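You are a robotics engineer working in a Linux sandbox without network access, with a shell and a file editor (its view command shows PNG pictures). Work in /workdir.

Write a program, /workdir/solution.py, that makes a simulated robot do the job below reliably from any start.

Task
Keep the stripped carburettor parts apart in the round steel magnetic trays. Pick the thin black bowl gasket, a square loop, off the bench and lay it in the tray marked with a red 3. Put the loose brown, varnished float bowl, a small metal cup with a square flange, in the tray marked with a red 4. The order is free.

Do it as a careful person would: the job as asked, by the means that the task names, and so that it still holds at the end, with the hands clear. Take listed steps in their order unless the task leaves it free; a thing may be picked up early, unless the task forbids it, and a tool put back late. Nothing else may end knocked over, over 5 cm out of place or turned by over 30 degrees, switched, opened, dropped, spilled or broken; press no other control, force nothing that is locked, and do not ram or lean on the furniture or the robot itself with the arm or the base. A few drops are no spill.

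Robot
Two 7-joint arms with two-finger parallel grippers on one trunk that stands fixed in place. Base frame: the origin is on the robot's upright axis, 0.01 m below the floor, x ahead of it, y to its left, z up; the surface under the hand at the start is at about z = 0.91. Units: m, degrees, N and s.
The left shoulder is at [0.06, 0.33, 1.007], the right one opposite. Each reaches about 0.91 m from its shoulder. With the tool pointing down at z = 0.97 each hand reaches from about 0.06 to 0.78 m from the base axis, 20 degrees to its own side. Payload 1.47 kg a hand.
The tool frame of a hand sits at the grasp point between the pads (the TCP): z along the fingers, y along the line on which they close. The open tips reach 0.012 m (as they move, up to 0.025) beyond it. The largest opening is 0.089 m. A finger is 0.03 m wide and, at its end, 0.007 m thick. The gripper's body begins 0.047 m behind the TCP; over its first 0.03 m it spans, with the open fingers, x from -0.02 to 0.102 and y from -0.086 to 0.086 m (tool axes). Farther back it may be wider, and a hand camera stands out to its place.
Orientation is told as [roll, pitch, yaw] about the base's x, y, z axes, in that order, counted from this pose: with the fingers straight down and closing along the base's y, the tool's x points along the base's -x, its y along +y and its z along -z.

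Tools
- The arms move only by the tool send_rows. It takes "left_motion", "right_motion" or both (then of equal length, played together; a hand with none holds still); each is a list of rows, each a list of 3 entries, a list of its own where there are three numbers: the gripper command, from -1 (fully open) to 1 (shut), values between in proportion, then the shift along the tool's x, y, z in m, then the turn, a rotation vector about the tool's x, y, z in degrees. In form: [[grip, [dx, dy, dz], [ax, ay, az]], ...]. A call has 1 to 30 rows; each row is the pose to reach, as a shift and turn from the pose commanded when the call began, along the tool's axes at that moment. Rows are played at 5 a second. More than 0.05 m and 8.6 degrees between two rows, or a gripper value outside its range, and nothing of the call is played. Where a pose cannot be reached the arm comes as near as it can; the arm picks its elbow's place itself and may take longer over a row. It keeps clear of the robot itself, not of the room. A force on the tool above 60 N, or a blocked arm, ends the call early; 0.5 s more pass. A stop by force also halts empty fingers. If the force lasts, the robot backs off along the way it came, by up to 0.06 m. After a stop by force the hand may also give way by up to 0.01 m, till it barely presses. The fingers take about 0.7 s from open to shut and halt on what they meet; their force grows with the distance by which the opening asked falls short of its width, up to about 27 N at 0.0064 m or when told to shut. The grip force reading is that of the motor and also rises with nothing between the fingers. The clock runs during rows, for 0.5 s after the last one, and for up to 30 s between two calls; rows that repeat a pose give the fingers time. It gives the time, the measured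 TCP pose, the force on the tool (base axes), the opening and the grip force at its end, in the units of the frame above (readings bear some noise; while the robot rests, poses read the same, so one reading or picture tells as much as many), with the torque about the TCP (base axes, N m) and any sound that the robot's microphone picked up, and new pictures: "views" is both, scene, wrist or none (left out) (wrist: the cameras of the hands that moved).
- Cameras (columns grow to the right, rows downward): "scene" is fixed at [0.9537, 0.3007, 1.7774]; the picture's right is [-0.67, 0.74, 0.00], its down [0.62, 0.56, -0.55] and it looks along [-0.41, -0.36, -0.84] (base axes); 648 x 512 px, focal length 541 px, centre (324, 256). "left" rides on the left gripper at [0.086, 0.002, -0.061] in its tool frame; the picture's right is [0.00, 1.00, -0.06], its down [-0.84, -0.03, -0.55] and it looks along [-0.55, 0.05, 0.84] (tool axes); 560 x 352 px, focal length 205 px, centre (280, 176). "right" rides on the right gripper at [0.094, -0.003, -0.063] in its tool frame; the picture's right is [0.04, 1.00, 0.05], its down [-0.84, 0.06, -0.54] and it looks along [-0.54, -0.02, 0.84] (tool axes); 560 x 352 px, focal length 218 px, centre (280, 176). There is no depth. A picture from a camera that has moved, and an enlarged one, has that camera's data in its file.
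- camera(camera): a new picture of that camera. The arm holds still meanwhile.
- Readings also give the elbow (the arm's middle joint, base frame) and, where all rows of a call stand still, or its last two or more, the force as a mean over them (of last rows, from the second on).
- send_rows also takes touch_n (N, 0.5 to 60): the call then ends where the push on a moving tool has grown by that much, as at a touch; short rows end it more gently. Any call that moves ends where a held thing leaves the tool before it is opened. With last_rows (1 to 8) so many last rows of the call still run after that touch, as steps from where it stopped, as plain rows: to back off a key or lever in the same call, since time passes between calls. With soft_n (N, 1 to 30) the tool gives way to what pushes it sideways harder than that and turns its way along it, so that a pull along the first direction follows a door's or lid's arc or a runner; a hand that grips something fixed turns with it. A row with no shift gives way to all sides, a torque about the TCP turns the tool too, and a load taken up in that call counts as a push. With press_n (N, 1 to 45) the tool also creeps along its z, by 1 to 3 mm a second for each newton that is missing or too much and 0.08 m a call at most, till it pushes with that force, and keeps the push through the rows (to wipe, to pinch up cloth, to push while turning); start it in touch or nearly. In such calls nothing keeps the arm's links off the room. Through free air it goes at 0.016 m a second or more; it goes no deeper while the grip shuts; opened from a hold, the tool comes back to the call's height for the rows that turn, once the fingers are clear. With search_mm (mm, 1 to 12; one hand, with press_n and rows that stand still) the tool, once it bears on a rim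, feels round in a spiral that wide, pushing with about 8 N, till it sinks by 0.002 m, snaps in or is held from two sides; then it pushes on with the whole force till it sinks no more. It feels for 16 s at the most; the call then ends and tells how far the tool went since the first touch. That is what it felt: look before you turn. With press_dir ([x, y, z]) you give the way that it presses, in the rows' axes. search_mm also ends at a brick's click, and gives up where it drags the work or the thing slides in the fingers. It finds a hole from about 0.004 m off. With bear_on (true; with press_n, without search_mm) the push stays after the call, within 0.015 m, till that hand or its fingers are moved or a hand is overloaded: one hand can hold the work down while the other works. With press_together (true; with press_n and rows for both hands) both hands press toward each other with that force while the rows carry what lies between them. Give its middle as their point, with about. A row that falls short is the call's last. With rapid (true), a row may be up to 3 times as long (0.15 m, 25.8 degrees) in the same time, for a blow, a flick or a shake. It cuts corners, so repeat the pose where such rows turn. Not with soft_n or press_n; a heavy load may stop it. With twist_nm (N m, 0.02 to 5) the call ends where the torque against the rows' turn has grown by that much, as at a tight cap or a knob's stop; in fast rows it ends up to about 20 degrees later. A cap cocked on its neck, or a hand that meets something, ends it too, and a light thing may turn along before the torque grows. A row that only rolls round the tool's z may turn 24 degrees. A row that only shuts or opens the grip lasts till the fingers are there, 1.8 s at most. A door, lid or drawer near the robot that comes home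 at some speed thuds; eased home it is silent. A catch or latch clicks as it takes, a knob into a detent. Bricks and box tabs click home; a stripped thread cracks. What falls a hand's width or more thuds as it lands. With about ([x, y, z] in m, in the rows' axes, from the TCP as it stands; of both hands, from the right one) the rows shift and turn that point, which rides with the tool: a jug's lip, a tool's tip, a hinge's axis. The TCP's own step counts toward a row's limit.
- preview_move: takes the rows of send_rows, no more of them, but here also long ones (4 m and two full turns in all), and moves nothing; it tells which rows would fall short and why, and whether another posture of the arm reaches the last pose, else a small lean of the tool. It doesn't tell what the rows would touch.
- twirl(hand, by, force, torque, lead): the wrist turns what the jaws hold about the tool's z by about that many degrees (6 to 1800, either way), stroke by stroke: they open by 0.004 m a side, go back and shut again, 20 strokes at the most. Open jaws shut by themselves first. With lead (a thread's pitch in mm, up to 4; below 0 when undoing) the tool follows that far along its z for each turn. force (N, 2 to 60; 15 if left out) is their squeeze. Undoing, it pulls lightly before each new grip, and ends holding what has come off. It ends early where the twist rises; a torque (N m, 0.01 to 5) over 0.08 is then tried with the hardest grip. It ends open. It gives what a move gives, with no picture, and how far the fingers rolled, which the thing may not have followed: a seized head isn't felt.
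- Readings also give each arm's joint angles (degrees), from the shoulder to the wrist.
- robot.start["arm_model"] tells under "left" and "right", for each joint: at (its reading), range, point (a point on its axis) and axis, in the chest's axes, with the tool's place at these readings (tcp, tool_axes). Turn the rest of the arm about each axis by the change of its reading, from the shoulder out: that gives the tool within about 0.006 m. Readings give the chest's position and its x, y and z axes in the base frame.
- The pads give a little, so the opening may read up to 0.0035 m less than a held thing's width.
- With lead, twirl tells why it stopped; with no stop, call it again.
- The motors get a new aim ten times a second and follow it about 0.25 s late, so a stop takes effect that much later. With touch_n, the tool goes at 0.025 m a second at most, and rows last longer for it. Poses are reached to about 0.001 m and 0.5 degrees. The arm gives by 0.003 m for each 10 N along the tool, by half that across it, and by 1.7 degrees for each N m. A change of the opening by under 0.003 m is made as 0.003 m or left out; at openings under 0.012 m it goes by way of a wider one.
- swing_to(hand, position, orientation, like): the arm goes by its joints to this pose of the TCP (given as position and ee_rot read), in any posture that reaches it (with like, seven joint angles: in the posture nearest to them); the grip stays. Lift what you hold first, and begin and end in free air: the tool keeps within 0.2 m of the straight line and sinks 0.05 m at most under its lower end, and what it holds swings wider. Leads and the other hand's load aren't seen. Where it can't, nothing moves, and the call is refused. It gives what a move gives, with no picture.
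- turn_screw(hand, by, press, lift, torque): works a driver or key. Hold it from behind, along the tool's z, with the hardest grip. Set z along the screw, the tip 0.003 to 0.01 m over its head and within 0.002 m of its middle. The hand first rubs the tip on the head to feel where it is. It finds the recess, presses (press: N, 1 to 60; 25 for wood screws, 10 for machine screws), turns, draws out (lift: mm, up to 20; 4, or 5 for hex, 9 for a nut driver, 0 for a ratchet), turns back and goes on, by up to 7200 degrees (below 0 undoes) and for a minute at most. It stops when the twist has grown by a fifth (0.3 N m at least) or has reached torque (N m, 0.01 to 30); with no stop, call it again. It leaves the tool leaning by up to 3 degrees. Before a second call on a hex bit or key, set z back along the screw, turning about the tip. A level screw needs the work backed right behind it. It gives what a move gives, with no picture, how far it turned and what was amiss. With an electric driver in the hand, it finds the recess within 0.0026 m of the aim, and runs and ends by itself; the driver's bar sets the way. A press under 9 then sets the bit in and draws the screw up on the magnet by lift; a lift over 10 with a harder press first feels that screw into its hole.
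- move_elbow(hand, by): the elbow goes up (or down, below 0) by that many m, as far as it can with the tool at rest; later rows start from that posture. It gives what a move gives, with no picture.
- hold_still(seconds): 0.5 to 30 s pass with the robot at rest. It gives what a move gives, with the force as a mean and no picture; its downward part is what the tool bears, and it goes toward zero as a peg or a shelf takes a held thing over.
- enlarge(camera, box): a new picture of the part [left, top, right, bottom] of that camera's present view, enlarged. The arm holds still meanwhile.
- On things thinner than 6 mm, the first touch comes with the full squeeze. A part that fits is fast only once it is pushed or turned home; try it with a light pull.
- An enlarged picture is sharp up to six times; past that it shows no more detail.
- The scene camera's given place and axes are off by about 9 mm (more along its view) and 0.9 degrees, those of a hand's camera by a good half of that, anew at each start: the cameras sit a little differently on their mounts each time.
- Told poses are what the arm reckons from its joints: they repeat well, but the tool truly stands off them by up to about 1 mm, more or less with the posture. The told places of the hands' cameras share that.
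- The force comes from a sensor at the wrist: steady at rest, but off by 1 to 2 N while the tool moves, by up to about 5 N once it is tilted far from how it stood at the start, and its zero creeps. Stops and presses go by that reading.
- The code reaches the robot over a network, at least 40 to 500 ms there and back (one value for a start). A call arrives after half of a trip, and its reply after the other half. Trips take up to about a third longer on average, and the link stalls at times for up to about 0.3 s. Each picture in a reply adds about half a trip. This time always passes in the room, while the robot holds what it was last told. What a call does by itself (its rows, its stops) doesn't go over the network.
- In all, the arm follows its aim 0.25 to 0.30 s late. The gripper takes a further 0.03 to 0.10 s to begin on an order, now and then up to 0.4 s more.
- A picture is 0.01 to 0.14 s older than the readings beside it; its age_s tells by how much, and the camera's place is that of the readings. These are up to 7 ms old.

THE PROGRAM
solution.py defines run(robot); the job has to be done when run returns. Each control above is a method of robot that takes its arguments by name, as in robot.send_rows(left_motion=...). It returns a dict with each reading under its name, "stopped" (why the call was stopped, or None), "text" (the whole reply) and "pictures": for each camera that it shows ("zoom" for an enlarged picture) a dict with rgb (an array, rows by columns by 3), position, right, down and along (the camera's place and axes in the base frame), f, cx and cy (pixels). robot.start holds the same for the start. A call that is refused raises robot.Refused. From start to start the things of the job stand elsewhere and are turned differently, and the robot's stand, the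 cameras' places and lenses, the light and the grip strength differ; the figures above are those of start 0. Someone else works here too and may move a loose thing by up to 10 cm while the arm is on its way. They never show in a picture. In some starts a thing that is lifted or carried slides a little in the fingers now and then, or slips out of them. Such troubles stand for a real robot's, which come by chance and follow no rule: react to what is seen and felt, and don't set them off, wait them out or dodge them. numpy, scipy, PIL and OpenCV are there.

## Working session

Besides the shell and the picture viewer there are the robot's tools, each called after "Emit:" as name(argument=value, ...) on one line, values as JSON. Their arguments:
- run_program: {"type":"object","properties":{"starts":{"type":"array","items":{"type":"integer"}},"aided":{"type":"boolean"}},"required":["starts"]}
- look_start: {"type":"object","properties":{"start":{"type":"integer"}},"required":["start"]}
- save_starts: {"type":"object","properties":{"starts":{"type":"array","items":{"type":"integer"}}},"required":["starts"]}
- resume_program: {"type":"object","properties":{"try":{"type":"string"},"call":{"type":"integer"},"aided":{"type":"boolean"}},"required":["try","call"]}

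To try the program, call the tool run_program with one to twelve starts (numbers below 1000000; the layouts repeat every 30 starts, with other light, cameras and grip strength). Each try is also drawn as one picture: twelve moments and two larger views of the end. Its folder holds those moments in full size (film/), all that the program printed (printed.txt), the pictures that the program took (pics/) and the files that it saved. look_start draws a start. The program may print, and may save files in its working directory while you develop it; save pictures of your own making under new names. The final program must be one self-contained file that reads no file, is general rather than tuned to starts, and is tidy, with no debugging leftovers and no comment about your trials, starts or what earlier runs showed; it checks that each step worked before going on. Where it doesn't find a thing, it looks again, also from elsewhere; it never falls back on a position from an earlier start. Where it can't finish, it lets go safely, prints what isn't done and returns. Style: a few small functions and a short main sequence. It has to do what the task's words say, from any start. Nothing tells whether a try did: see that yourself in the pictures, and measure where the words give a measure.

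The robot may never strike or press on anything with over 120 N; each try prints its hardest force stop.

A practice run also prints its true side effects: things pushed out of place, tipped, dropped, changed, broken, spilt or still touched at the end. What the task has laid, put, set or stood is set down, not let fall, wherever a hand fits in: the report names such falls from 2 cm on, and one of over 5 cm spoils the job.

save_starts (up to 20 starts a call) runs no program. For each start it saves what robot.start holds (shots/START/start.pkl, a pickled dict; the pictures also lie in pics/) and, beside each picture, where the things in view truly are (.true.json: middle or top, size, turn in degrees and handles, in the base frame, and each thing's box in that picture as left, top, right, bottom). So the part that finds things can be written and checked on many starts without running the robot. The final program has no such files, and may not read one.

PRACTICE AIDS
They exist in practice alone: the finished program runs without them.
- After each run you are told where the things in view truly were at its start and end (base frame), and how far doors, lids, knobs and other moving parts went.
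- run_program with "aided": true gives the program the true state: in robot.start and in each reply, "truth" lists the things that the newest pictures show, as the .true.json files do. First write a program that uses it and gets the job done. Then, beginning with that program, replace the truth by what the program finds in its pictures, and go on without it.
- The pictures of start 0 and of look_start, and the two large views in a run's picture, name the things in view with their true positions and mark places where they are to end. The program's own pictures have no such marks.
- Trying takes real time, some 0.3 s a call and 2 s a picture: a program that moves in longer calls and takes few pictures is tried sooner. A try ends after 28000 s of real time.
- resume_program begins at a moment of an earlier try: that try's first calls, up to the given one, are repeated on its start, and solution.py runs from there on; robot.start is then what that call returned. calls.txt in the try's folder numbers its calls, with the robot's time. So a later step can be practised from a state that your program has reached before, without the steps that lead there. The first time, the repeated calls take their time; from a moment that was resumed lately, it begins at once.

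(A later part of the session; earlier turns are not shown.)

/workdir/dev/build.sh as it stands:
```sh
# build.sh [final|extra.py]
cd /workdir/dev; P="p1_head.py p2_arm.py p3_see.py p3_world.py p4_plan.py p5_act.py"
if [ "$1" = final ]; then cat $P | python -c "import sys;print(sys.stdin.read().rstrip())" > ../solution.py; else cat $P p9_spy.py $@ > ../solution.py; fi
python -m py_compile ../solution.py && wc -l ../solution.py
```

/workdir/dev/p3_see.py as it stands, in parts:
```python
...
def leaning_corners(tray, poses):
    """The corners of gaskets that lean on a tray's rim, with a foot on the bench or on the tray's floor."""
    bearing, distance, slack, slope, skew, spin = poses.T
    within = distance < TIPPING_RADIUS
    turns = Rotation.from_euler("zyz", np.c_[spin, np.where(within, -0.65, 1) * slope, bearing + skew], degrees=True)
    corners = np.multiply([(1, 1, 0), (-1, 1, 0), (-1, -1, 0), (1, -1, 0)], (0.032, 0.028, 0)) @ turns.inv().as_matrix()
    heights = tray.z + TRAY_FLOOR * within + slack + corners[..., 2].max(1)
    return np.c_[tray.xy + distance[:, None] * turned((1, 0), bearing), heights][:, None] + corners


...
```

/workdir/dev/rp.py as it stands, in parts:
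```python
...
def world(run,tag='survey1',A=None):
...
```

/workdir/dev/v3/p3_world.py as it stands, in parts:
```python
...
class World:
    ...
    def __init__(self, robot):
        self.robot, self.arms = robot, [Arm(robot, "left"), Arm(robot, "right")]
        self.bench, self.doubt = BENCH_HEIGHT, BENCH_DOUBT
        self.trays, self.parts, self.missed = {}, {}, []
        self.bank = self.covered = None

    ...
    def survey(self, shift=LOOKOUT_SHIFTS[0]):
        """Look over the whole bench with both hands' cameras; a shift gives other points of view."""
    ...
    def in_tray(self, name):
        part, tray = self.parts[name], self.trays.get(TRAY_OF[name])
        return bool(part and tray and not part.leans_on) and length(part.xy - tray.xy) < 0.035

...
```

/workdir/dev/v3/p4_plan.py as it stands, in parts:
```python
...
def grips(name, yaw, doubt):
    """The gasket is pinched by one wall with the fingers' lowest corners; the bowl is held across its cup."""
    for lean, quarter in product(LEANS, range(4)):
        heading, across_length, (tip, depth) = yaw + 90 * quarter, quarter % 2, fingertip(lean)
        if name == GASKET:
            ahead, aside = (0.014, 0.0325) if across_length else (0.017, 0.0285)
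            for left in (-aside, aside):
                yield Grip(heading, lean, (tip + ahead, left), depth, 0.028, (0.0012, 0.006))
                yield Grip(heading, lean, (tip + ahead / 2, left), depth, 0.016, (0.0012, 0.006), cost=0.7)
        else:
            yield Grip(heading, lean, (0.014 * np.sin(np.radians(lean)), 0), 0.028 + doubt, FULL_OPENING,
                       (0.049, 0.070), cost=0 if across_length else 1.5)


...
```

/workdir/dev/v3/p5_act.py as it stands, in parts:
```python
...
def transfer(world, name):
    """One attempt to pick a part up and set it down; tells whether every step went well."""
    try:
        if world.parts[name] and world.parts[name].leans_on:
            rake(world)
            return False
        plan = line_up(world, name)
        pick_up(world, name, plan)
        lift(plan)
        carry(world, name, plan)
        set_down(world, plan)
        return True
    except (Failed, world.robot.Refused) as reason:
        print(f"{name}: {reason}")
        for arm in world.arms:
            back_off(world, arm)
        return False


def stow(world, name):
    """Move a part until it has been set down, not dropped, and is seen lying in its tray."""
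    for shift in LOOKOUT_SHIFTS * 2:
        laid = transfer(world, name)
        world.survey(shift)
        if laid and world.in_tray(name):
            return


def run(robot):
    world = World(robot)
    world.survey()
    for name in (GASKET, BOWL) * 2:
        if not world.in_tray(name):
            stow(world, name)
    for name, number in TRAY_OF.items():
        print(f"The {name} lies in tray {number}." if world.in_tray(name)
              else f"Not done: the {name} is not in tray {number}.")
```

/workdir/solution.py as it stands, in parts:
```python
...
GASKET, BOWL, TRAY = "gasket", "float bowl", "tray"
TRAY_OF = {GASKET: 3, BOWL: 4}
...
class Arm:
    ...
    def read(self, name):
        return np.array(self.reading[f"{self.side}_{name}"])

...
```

Emit:
run_program(starts=[334,337,346,359], aided=true)

```text
start 334: the program ran to its end; ended at 743 s after 302 calls; force stops 0; side effects: none; picture: runs/026_start334/film.png
truly, at the start (base frame, m): hardened old gasket middle [0.257, 0.194, 0.908], turned -27.0 degrees; magnetic tray 3 top [0.867, 0.145, 0.919], turned 105.0 degrees; spare float bowl middle [0.402, -0.126, 0.936], turned 168.0 degrees; magnetic tray 4 top [0.683, -0.007, 0.919], turned 59.0 degrees; choke lever middle [0.565, 0.263, 0.981], turned to -0.0 degrees (shut 0.0, open 72.0); float bowl middle [0.55, 0.212, 0.925], turned -80.0 degrees; float bowl middle [0.538, 0.286, 0.925], turned -80.0 degrees; throttle lever middle [0.614, 0.258, 1.009], turned to -0.0 degrees (shut 0.0, open 55.0); steel washer middle [0.555, -0.094, 0.908], turned -43.0 degrees; carburettor bank middle [0.595, 0.258, 0.962], turned -80.0 degrees; float bowl middle [0.563, 0.138, 0.925], turned -80.0 degrees; first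 drain screw middle [0.521, 0.336, 0.915], turned to 0.0 degrees (shut 0.0, open 360.0); float bowl middle [0.525, 0.36, 0.925], turned -80.0 degrees; steel washer middle [0.586, -0.139, 0.908], turned -43.0 degrees; top cover middle [0.645, 0.228, 1.011], turned -80.0 degrees; top cover middle [0.632, 0.302, 1.011], turned -80.0 degrees
truly, at the end (base frame, m): hardened old gasket middle [0.87, 0.145, 0.92], turned 77.0 degrees; magnetic tray 3 top [0.867, 0.145, 0.919], turned 105.0 degrees; spare float bowl middle [0.594, -0.21, 0.924], turned -156.0 degrees; magnetic tray 4 top [0.684, -0.008, 0.919], turned 59.0 degrees; top cover middle [0.619, 0.376, 1.011], turned -80.0 degrees; choke lever middle [0.565, 0.263, 0.981], turned to -0.0 degrees (shut 0.0, open 72.0); top cover middle [0.632, 0.302, 1.011], turned -80.0 degrees; throttle lever middle [0.614, 0.258, 1.009], turned to -0.0 degrees (shut 0.0, open 55.0); float bowl middle [0.525, 0.36, 0.925], turned -80.0 degrees; float bowl middle [0.538, 0.286, 0.925], turned -80.0 degrees; carburettor bank middle [0.595, 0.258, 0.962], turned -80.0 degrees; top cover middle [0.645, 0.228, 1.011], turned -80.0 degrees; caliper slider middle [0.515, -0.493, 0.914], slid to 0.06 (shut 0.0, open 0.15); digital caliper middle [0.536, -0.496, 0.912], turned -70.0 degrees; float bowl middle [0.55, 0.212, 0.925], turned -80.0 degrees; jet spanner middle [0.568, -0.253, 0.909], turned -69.0 degrees
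truly, parts that move: choke lever turns from 0 (shut) to 72 (open) degrees: -0 at the start, -0 to -0 on the way, -0 at the end; throttle lever turns from 0 (shut) to 55 (open) degrees: -0 at the start, -0 to -0 on the way, -0 at the end; first drain screw turns from 0 (shut) to 360 (open) degrees: 0 at the start, 0 to 0 on the way, 0 at the end; caliper slider slides from 0 (shut) to 150 (open) mm: 60 at the start, 60 to 60 on the way, 60 at the end; third drain screw turns from 0 (shut) to 360 (open) degrees: 0 at the start, 0 to 0 on the way, 0 at the end

start 337: the program ran to its end; ended at 654 s after 282 calls; force stops 0; side effects: spare bowl was dropped, not set down; spare float bowl was let fall 6 cm into its place; picture: runs/026_start337/film.png
truly, at the start (base frame, m): hardened old gasket middle [0.322, 0.135, 0.9], turned 15.0 degrees; magnetic tray 3 top [0.847, 0.583, 0.91], turned 35.0 degrees; spare float bowl middle [0.514, 0.088, 0.928], turned -17.0 degrees; magnetic tray 4 top [0.817, 0.363, 0.91], turned 118.0 degrees; top cover middle [0.417, 0.488, 1.003], turned -31.0 degrees; top cover middle [0.481, 0.449, 1.003], turned -31.0 degrees; throttle lever middle [0.503, 0.407, 1.001], turned to -0.0 degrees (shut 0.0, open 55.0); choke lever middle [0.468, 0.372, 0.973], turned to -0.0 degrees (shut 0.0, open 72.0); carburettor bank middle [0.491, 0.392, 0.954], turned -31.0 degrees; top cover middle [0.546, 0.41, 1.003], turned -31.0 degrees; float bowl middle [0.368, 0.406, 0.916], turned -31.0 degrees; float bowl middle [0.432, 0.367, 0.916], turned -31.0 degrees; float bowl middle [0.497, 0.328, 0.916], turned -31.0 degrees; top cover middle [0.61, 0.372, 1.003], turned -31.0 degrees; float bowl middle [0.561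, 0.29, 0.916], turned -31.0 degrees; steel washer middle [0.685, 0.087, 0.9], turned 0.0 degrees
truly, at the end (base frame, m): hardened old gasket middle [0.845, 0.584, 0.912], turned -41.0 degrees; magnetic tray 3 top [0.847, 0.583, 0.91], turned 35.0 degrees; spare float bowl middle [0.712, 0.29, 0.928], turned 52.0 degrees; magnetic tray 4 top [0.817, 0.363, 0.91], turned 118.0 degrees; throttle lever middle [0.503, 0.407, 1.001], turned to -0.0 degrees (shut 0.0, open 55.0); top cover middle [0.481, 0.449, 1.003], turned -31.0 degrees; choke lever middle [0.468, 0.372, 0.973], turned to -0.0 degrees (shut 0.0, open 72.0); top cover middle [0.417, 0.488, 1.003], turned -31.0 degrees; top cover middle [0.546, 0.41, 1.003], turned -31.0 degrees; carburettor bank middle [0.491, 0.392, 0.954], turned -31.0 degrees; top cover middle [0.61, 0.372, 1.003], turned -31.0 degrees; float bowl middle [0.432, 0.367, 0.916], turned -31.0 degrees; float bowl middle [0.368, 0.406, 0.916], turned -31.0 degrees; float bowl middle [0.497, 0.328, 0.916], turned -31.0 degrees; float bowl middle [0.561, 0.29, 0.916], turned -31.0 degrees; magnetic tray middle [0.597, 0.651, 0.915], turned -39.0 degrees
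truly, parts that move: throttle lever turns from 0 (shut) to 55 (open) degrees: -0 at the start, -0 to -0 on the way, -0 at the end; choke lever turns from 0 (shut) to 72 (open) degrees: -0 at the start, -0 to -0 on the way, -0 at the end; second drain screw turns from 0 (shut) to 360 (open) degrees: 0 at the start, 0 to 0 on the way, 0 at the end; first drain screw turns from 0 (shut) to 360 (open) degrees: 0 at the start, 0 to 0 on the way, 0 at the end; fourth drain screw turns from 0 (shut) to 360 (open) degrees: 0 at the start, 0 to 0 on the way, 0 at the end; forcing bolt turns from 0 (shut) to 360 (open) degrees: -0 at the start, -0 to -0 on the way, -0 at the end

start 346: the program ran to its end; ended at 524 s after 236 calls; force stops 0; side effects: none; picture: runs/026_start346/film.png
truly, at the start (base frame, m): hardened old gasket middle [0.298, 0.312, 0.896], turned 173.0 degrees; magnetic tray 3 top [0.745, 0.187, 0.907], turned 108.0 degrees; spare float bowl middle [0.257, 0.068, 0.924], turned 32.0 degrees; magnetic tray 4 top [0.746, 0.018, 0.907], turned 6.0 degrees; choke lever middle [0.515, 0.271, 0.969], turned to -0.0 degrees (shut 0.0, open 72.0); steel washer middle [0.501, -0.09, 0.896], turned -101.0 degrees; throttle lever middle [0.564, 0.267, 0.997], turned to -0.0 degrees (shut 0.0, open 55.0); steel washer middle [0.512, -0.147, 0.896], turned -70.0 degrees; float bowl middle [0.488, 0.294, 0.913], turned -80.0 degrees; carburettor bank middle [0.545, 0.266, 0.95], turned -80.0 degrees; top cover middle [0.582, 0.311, 0.999], turned -80.0 degrees; float bowl middle [0.501, 0.22, 0.913], turned -80.0 degrees; float bowl middle [0.474, 0.368, 0.913], turned -80.0 degrees; top cover middle [0.595, 0.237, 0.999], turned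 -80.0 degrees; top cover middle [0.568, 0.385, 0.999], turned -80.0 degrees; float bowl middle [0.514, 0.146, 0.913], turned -80.0 degrees
truly, at the end (base frame, m): hardened old gasket middle [0.744, 0.189, 0.908], turned -151.0 degrees; magnetic tray 3 top [0.745, 0.187, 0.907], turned 107.0 degrees; spare float bowl middle [0.76, 0.027, 0.933], turned -63.0 degrees; magnetic tray 4 top [0.746, 0.018, 0.907], turned 6.0 degrees; top cover middle [0.568, 0.385, 0.999], turned -80.0 degrees; top cover middle [0.582, 0.311, 0.999], turned -80.0 degrees; choke lever middle [0.515, 0.271, 0.969], turned to -0.0 degrees (shut 0.0, open 72.0); throttle lever middle [0.564, 0.267, 0.997], turned to -0.0 degrees (shut 0.0, open 55.0); float bowl middle [0.474, 0.368, 0.913], turned -80.0 degrees; carburettor bank middle [0.545, 0.266, 0.95], turned -80.0 degrees; top cover middle [0.595, 0.237, 0.999], turned -80.0 degrees; float bowl middle [0.488, 0.294, 0.913], turned -80.0 degrees; float bowl middle [0.501, 0.22, 0.913], turned -80.0 degrees; jet spanner middle [0.523, -0.273, 0.897], turned 7.0 degrees; caliper slider middle [0.477, -0.494, 0.902], slid to 0.06 (shut 0.0, open 0.15); digital caliper middle [0.498, -0.495, 0.9], turned -61.0 degrees
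truly, parts that move: choke lever turns from 0 (shut) to 72 (open) degrees: -0 at the start, -0 to -0 on the way, -0 at the end; throttle lever turns from 0 (shut) to 55 (open) degrees: -0 at the start, -0 to -0 on the way, -0 at the end; caliper slider slides from 0 (shut) to 150 (open) mm: 60 at the start, 60 to 60 on the way, 60 at the end; first drain screw turns from 0 (shut) to 360 (open) degrees: 0 at the start, 0 to 0 on the way, 0 at the end; second drain screw turns from 0 (shut) to 360 (open) degrees: 0 at the start, 0 to 0 on the way, 0 at the end; third drain screw turns from 0 (shut) to 360 (open) degrees: 0 at the start, 0 to 0 on the way, 0 at the end; fourth drain screw turns from 0 (shut) to 360 (open) degrees: 0 at the start, 0 to 0 on the way, 0 at the end

start 359: the program ran to its end; ended at 532 s after 228 calls; force stops 0; side effects: none; picture: runs/026_start359/film.png
truly, at the start (base frame, m): hardened old gasket middle [0.349, -0.028, 0.895], turned -180.0 degrees; magnetic tray 3 top [0.841, 0.111, 0.906], turned -97.0 degrees; spare float bowl middle [0.402, -0.133, 0.923], turned -123.0 degrees; magnetic tray 4 top [0.604, -0.054, 0.906], turned 111.0 degrees; choke lever middle [0.566, 0.228, 0.968], turned to -0.0 degrees (shut 0.0, open 72.0); throttle lever middle [0.615, 0.219, 0.996], turned to -0.0 degrees (shut 0.0, open 55.0); top cover middle [0.648, 0.111, 0.998], turned -86.0 degrees; top cover middle [0.642, 0.186, 0.998], turned -86.0 degrees; float bowl middle [0.553, 0.104, 0.912], turned -86.0 degrees; float bowl middle [0.547, 0.179, 0.912], turned -86.0 degrees; steel washer middle [0.471, -0.169, 0.895], turned -113.0 degrees; carburettor bank middle [0.595, 0.22, 0.949], turned -86.0 degrees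; top cover middle [0.637, 0.261, 0.998], turned -86.0 degrees; float bowl middle [0.541, 0.254, 0.912], turned -86.0 degrees; steel washer middle [0.532, -0.182, 0.895], turned -51.0 degrees; steel washer middle [0.534, -0.162, 0.895], turned -86.0 degrees
truly, at the end (base frame, m): hardened old gasket middle [0.84, 0.112, 0.907], turned 180.0 degrees; magnetic tray 3 top [0.841, 0.111, 0.906], turned -97.0 degrees; spare float bowl middle [0.605, -0.053, 0.935], turned 165.0 degrees; magnetic tray 4 top [0.605, -0.054, 0.906], turned 111.0 degrees; top cover middle [0.631, 0.336, 0.998], turned -86.0 degrees; choke lever middle [0.566, 0.228, 0.968], turned to -0.0 degrees (shut 0.0, open 72.0); float bowl middle [0.536, 0.329, 0.912], turned -86.0 degrees; top cover middle [0.637, 0.261, 0.998], turned -86.0 degrees; throttle lever middle [0.615, 0.219, 0.996], turned to -0.0 degrees (shut 0.0, open 55.0); float bowl middle [0.541, 0.254, 0.912], turned -86.0 degrees; carburettor bank middle [0.595, 0.22, 0.949], turned -86.0 degrees; caliper slider middle [0.434, -0.512, 0.901], slid to 0.06 (shut 0.0, open 0.15); digital caliper middle [0.449, -0.526, 0.899], turned -104.0 degrees; jet spanner middle [0.544, -0.261, 0.896], turned -34.0 degrees; top cover middle [0.642, 0.186, 0.998], turned -86.0 degrees; brass brush middle [0.589, -0.402, 0.906], turned -13.0 degrees
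truly, parts that move: choke lever turns from 0 (shut) to 72 (open) degrees: -0 at the start, -0 to -0 on the way, -0 at the end; throttle lever turns from 0 (shut) to 55 (open) degrees: -0 at the start, -0 to -0 on the way, -0 at the end; caliper slider slides from 0 (shut) to 150 (open) mm: 60 at the start, 60 to 60 on the way, 60 at the end; fourth drain screw turns from 0 (shut) to 360 (open) degrees: 0 at the start, 0 to 0 on the way, 0 at the end
```

```bash
cd /workdir && bash dev/build.sh final; for d in runs/026_*; do echo "== $d"; grep -E 'LANDED|RESULT|^float bowl:|^SURVEY|NONE|INJECT|Trace' $d/log.txt | grep -v injected | sed -E 's/ 1:0.*//; s/ 2:0.*//; s/SURVEY gaske:[^ ]* /S /; s/float bowl: /!/; s/ cpu.*//' | cut -c1-70 | tr '\n' '|' | sed 's/INJECT/\nI/g'; echo; done; ls -la runs/026*/pics.pkl
```

```text
911 ../solution.py
== runs/026_start334
S float:1.83,5mm,0d|S float:1.88,4mm,0d|
I [ 0.497 -0.076] d 0.197 h 0.068|S float:1.80,2mm,2d|LANDED d3,d4 [0.435, 0.201] z 0.029 tilt 0 moved [0, 0, 0]|S float:1.80,2mm,1d|RESULT d3,d4 [0.241, 0.003] z 0.041 tilt 0 moved [0, 0, 0]|
I [ 0.593 -0.048] d 0.092 h 0.068|S float:1.54,8mm,-1d|LANDED d3,d4 [0.441, 0.215] z 0.017 tilt 123 moved [0, 1, 0]|!it does not stay in one place|S float:1.59,8mm,-1d|!the fingers did not close on it properly|S float:1.43,14mm,12d|!the fingers did not close on it properly|S float:1.61,2mm,0d|!the fingers did not close on it properly|S float:1.53,8mm,6d|!the float bowl is not where it was|S float:1.43,10mm,6d|!the float bowl is not where it was|S float:1.62,5mm,0d|RESULT d3,d4 [0.448, 0.221] z 0.017 tilt 123 moved [0, 1, 0]|
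== runs/026_start337
S float:1.71,5mm,-1d|S float:1.69,5mm,-1d|S float:1.66,7mm,-1d|S float:1.91,3mm,-1d|S float:1.68,6mm,-1d|S float:1.67,3mm,-1d|
I [0.735 0.275] d 0.118 h 0.068|S float:1.59,4mm,-10d|LANDED d3,d4 [0.323, 0.128] z 0.029 tilt 0 moved [0, 0, 0]|PLAN float bowl [0.71  0.293] 42 NONE|PLAN float bowl [0.71  0.293] 42 NONE|!no hand can get at it|S float:1.56,8mm,-4d|PLAN float bowl [0.706 0.295] 48 NONE|PLAN float bowl [0.706 0.295] 48 NONE|!no hand can get at it|S float:1.46,3mm,2d|PLAN float bowl [0.712 0.293] 54 NONE|PLAN float bowl [0.712 0.293] 54 NONE|!no hand can get at it|S float:1.52,4mm,2d|PLAN float bowl [0.71  0.294] 54 NONE|PLAN float bowl [0.71  0.294] 54 NONE|!no hand can get at it|S float:1.54,4mm,-10d|PLAN float bowl [0.71  0.293] 42 NONE|PLAN float bowl [0.71  0.293] 42 NONE|!no hand can get at it|S float:1.41,3mm,2d|PLAN float bowl [0.712 0.293] 54 NONE|PLAN float bowl [0.712 0.293] 54 NONE|!no hand can get at it|S float:1.56,3mm,-4d|RESULT d3,d4 [0.323, 0.128] z 0.029 tilt 0 moved [0, 0, 0]|
== runs/026_start346
S float:1.79,3mm,-2d|S float:1.84,8mm,-2d|
I [0.606 0.005] d 0.139 h 0.068|S float:1.80,6mm,-4d|LANDED d3,d4 [0.263, 0.165] z 0.029 tilt 0 moved [0, 0, 0]|S float:1.67,5mm,-2d|RESULT d3,d4 [0.169, 0.001] z 0.041 tilt 0 moved [0, 0, 0]|
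I [ 0.563 -0.004] d 0.183 h 0.068|S float:1.70,4mm,2d|LANDED d3,d4 [0.254, 0.181] z 0.029 tilt 0 moved [0, 0, 0]|S float:1.75,5mm,-1d|RESULT d3,d4 [0.168, 0.001] z 0.041 tilt 0 moved [0, 0, 0]|
I [0.712 0.019] d 0.031 h 0.068|S float:1.53,11mm,6d|LANDED d3,d4 [0.159, 0.019] z 0.038 tilt 104 moved [0, 0, 0]|S float:1.52,10mm,9d|RESULT d3,d4 [0.161, 0.017] z 0.038 tilt 104 moved [0, 0, 0]|
== runs/026_start359
S float:1.80,4mm,3d|S float:1.79,5mm,-3d|
I [ 0.461 -0.112] d 0.159 h 0.068|S float:1.87,4mm,2d|LANDED d3,d4 [0.431, 0.144] z 0.029 tilt 0 moved [0, 0, 0]|S float:1.99,7mm,2d|RESULT d3,d4 [0.287, 0.002] z 0.041 tilt 0 moved [0, 0, 0]|
I [ 0.571 -0.074] d 0.04 h 0.068|S float:1.89,4mm,3d|LANDED d3,d4 [0.29, 0.001] z 0.041 tilt 0 moved [0, 0, 0]|S float:1.97,7mm,-3d|RESULT d3,d4 [0.288, 0.002] z 0.041 tilt 0 moved [0, 0, 0]|
I [ 0.443 -0.126] d 0.18 h 0.068|S float:1.86,4mm,2d|LANDED d3,d4 [0.461, 0.174] z 0.03 tilt 1 moved [0, 1, 0]|S float:1.73,5mm,-3d|RESULT d3,d4 [0.287, 0.001] z 0.041 tilt 0 moved [0, 1, 0]|
-rw-r--r-- 1 agent agent 53925567 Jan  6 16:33 runs/026_start334/pics.pkl
-rw-r--r-- 1 agent agent 56275067 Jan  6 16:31 runs/026_start337/pics.pkl
-rw-r--r-- 1 agent agent 44399651 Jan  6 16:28 runs/026_start346/pics.pkl
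-rw-r--r-- 1 agent agent 39651503 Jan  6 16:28 runs/026_start359/pics.pkl
```

```bash
cd /workdir; awk '/INJECT/{exit} /^gasket|^PLAN gasket|^SURVEY|^LOOK g|T gasket|pick_up\/set_opening/' runs/026_start337/log.txt | sed -E 's/ float:.*//; s/ \[[-0-9., ]*\] elb.*//' | grep -v -E '0.0(28|27|16)[0-9]*$' | cut -c1-150; echo; grep -B1 'did not close' runs/026_start334/log.txt | sed -E 's/ \[[-0-9., ]*\] elb.*//' | cut -c1-150; grep -E 'LOOK float' runs/026_start334/log.txt | tr '\n' ' '
```

```text
      T gasket [0.322, 0.135, 0.9] 15.0 0
SURVEY gaske:0.64,3mm,0d
PLAN gasket [0.323 0.138] 15 left lean 30 head 15 10 gc 0.0 goal [0.841 0.58 ] str 0.621 maxlift 0.089 cpu 0.6
LOOK gaske:0.72,1mm,0d
  #28 63.2 transfer/pick_up/set_opening l 1 [0.3144, 0.1036, 0.9279] [0.1, 30.2, -165.3] [-0.4, 0.2, 4.6] 0.0029
      T gasket [0.322, 0.138, 0.98] 15.0 1
      T gasket [0.503, 0.175, 0.904] -46.0 6
gasket: stopped in row 9 (left hand): the held thing left the tool; the commanded pose is now the measured one
      T gasket [0.503, 0.175, 0.9] -46.0 0
SURVEY gaske:0.70,2mm,1d
PLAN gasket [0.502 0.177] 135 left lean 30 head -45 2 gc 0.0 goal [0.843 0.582] str 0.623 maxlift 0.09 cpu 0.6
LOOK gaske:0.80,1mm,1d
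  #57 124.6 transfer/pick_up/set_opening l 1 [0.4712, 0.1659, 0.9283] [-0.4, 30.2, 134.8] [-2.1, -1.1, 5.1] 0.0029
      T gasket [0.502, 0.178, 0.988] -46.0 2
      T gasket [0.811, 0.524, 0.93] -23.0 53
gasket: stopped in row 20 (left hand): the held thing left the tool; the commanded pose is now the measured one
      T gasket [0.81, 0.522, 0.928] -23.0 49
SURVEY gaske:0.66,3mm,23d,LEANS
      T gasket [0.79, 0.469, 0.9] -26.0 180
SURVEY gaske:0.58,1mm,-1d
PLAN gasket [0.79 0.47] 153 left lean 30 head 63 34 gc 0.0 goal [0.846 0.582] str 0.627 maxlift 0.058 cpu 0.6
LOOK gaske:0.76,0mm,-1d
  #118 260.2 transfer/pick_up/set_opening l 1 [0.7548, 0.4705, 0.9279] [-0.2, 29.7, -117.2] [1.0, -1.4, 2.7] 0.0029
      T gasket [0.791, 0.469, 0.9] -26.0 180
      T gasket [0.788, 0.484, 0.957] -26.0 179
      T gasket [0.846, 0.582, 0.958] -55.0 179
      T gasket [0.846, 0.583, 0.959] -55.0 179
      T gasket [0.859, 0.593, 0.915] -40.0 175
gasket: stopped in row 2 (left hand): the held thing left the tool; the commanded pose is now the measured one
SURVEY gaske:0.57,2mm,1d
PLAN gasket [0.859 0.595] 141 left lean 36 head 51 50 gc 0.7 goal [0.843 0.581] str 0.617 maxlift 0.047 cpu 0.6
LOOK gaske:0.74,1mm,1d
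  #144 318.9 transfer/pick_up/set_opening l 1 [0.8214, 0.6043, 1.0144] [0.0, 36.1, -129.3] [-0.2, 0.2, 0.1] 0.0156
      T gasket [0.859, 0.593, 0.914] -40.0 175
  #149 326.5 transfer/pick_up/set_opening l 1 [0.8274, 0.6067, 0.9393] [0.0, 35.8, -129.1] [-0.2, 0.2, 2.5] 0.0029
      T gasket [0.858, 0.595, 0.96] -40.0 175
      T gasket [0.844, 0.58, 0.96] -41.0 175
      T gasket [0.846, 0.583, 0.949] -41.0 175
      T gasket [0.846, 0.583, 0.921] -41.0 175
      T gasket [0.846, 0.583, 0.914] -41.0 175
      T gasket [0.845, 0.584, 0.912] -41.0 180
SURVEY gaske:0.67,2mm,-1d
  #179 393.0 transfer/pick_up/set_opening l 1 [0.5142, 0.0883, 1.0069] [-0.1, 20.1, 71.9] [-0.2, 0.4, 0.4] 0.0888
  #182 398.7 transfer/pick_up/set_opening l 1 [0.5157, 0.0916, 0.9314] [-0.1, 20.1, 71.9] [0.0, 0.1, 0.4] 0.0653

      T t bowl [0.598, -0.209, 0.924] -156.0 123
float bowl: the fingers did not close on it properly
--
      T t bowl [0.593, -0.211, 0.924] -156.0 123
float bowl: the fingers did not close on it properly
--
      T t bowl [0.594, -0.21, 0.925] -156.0 123
float bowl: the fingers did not close on it properly
LOOK float:0.61,1mm,0d LOOK float:0.61,0mm,2d LOOK float:0.62,2mm,1d LOOK float:0.42,14mm,14d LOOK float:0.41,10mm,-1d LOOK float:0.41,12mm,14d LOOK float:0.40,9mm,-1d LOOK float:0.40,13mm,11d LOOK float:0.40,11mm,5d LOOK float:0.39,8mm,0d LOOK float:0.40,5mm,0d LOOK float:0.40,7mm,0d 
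```

```bash
cd /workdir && grep -B3 'did not close' runs/026_start334/log.txt | grep '#' | sed -E 's/ \[[-0-9., ]*\] elb.*//' | cut -c1-150;  grep -E 'pick_up/set_opening' runs/026_start346/log.txt | tail -1| sed -E 's/ \[[-0-9., ]*\] elb.*//' ; echo; echo "bowl widths in all real runs"; grep -hE 'pick_up/set_opening' runs/0{19,20,23,26}_*/log.txt | sed -E 's/ \[[-0-9., ]*\] elb.*//' | awk '{w=$NF; if(w>0.035&&w<0.088) printf "%.3f\n", w}' | sort | uniq -c; grep -h '^float bowl:' runs/0{18,19,20,23}_*/log.txt | sort | uniq -c
```

```text
  #181 448.6 transfer/pick_up r 2 [0.6006, -0.2148, 0.9394] [0.1, 14.8, 120.0] [0.0, 0.3, 0.3] 0.0888
  #182 450.7 transfer/pick_up/set_opening r 1 [0.6009, -0.2147, 0.9399] [-0.1, 14.8, 120.0] [-0.5, -0.2, 2.7] 0.0736
  #213 528.4 transfer/pick_up r 2 [0.5955, -0.2163, 0.9394] [0.1, 14.9, -66.3] [-0.3, 0.3, 0.2] 0.0868
  #214 530.3 transfer/pick_up/set_opening r 1 [0.5951, -0.216, 0.939] [0.2, 15.3, -66.4] [-1.0, 0.4, 1.2] 0.0753
  #241 597.1 transfer/pick_up l 2 [0.5969, -0.2165, 0.9392] [-0.1, 20.2, 113.8] [-1.2, -1.1, 0.6] 0.0888
  #242 599.2 transfer/pick_up/set_opening l 1 [0.5969, -0.2166, 0.9383] [-0.1, 20.1, 113.9] [-1.0, -1.0, 0.6] 0.0748
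  #212 487.6 transfer/pick_up/set_opening r 1 [0.7448, 0.0246, 0.9382] [-0.3, 25.0, -162.3] [-0.7, -0.1, 0.9] 0.0659

bowl widths in all real runs
      1 0.056
     38 0.065
      3 0.066
      1 0.074
      2 0.075
      1 0.087
      1 float bowl: it or its tray was not found
      4 float bowl: the float bowl is not where it was
```

```bash
cd /workdir/dev && python - <<'EOF'
def sub(f,old,new):
    s=open(f).read(); assert s.count(old)==1,(f,old); open(f,'w').write(s.replace(old,new))
sub('p4_plan.py','(0.049, 0.070)','(0.047, 0.079)')
sub('p3_world.py','self.trays, self.parts, self.missed = {}, {}, []','self.trays, self.parts, self.missed = {}, dict.fromkeys(TRAY_OF), []')
sub('p5_act.py','"""One attempt to pick a part up and set it down; tells whether every step went well."""','"""One attempt to move a part, or to rake it flat if it leans; tells whether it was set down."""')
sub('p5_act.py','LOOKOUT_SHIFTS * 2','LOOKOUT_SHIFTS * 3')
sub('p5_act.py','''    world.survey()
    for name in (GASKET, BOWL) * 2:
        if not world.in_tray(name):
            stow(world, name)
''','''    try:
        world.survey()
        for name in (GASKET, BOWL) * 2:
            if not world.in_tray(name):
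                stow(world, name)
    except robot.Refused as reason:
        print(reason)
''')
sub('p3_see.py','''    corners = np.multiply([(1, 1, 0), (-1, 1, 0), (-1, -1, 0), (1, -1, 0)], (0.032, 0.028, 0)) @ turns.inv().as_matrix()
''','''    flat = np.multiply([(1, 1, 0), (-1, 1, 0), (-1, -1, 0), (1, -1, 0)], (0.032, 0.028, 0))
    corners = flat @ turns.inv().as_matrix()
''')
EOF
cd .. && bash dev/build.sh final && awk 'length>120{print FILENAME":"FNR": "length}' solution.py; python -m pyflakes solution.py 2>&1 | head; python - <<'EOF'
import ast,re
s=open('/workdir/solution.py').read(); t=ast.parse(s)
names=[n.name for n in ast.walk(t) if isinstance(n,(ast.FunctionDef,ast.ClassDef))]+[x.id for n in t.body if isinstance(n,ast.Assign) for g in n.targets for x in ast.walk(g) if isinstance(x,ast.Name)]
print('unused',[n for n in names if len(re.findall(r'\b'+n+r'\b',s))<2])
print('longest',sorted(((n.end_lineno-n.lineno+1,n.name) for n in ast.walk(t) if isinstance(n,ast.FunctionDef)),reverse=True)[:5])
print(re.findall(r'truth|pickle|open\(|INJ',s))
EOF
md5sum solution.py
```

```text
915 ../solution.py
python3.13: No module named pyflakes
unused []
longest [(20, 'route'), (18, 'line_up'), (17, 'transfer'), (17, 'rake'), (17, 'pick_up')]
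[]
ba9cabfcad32e15d871b964750fce463  solution.py
```

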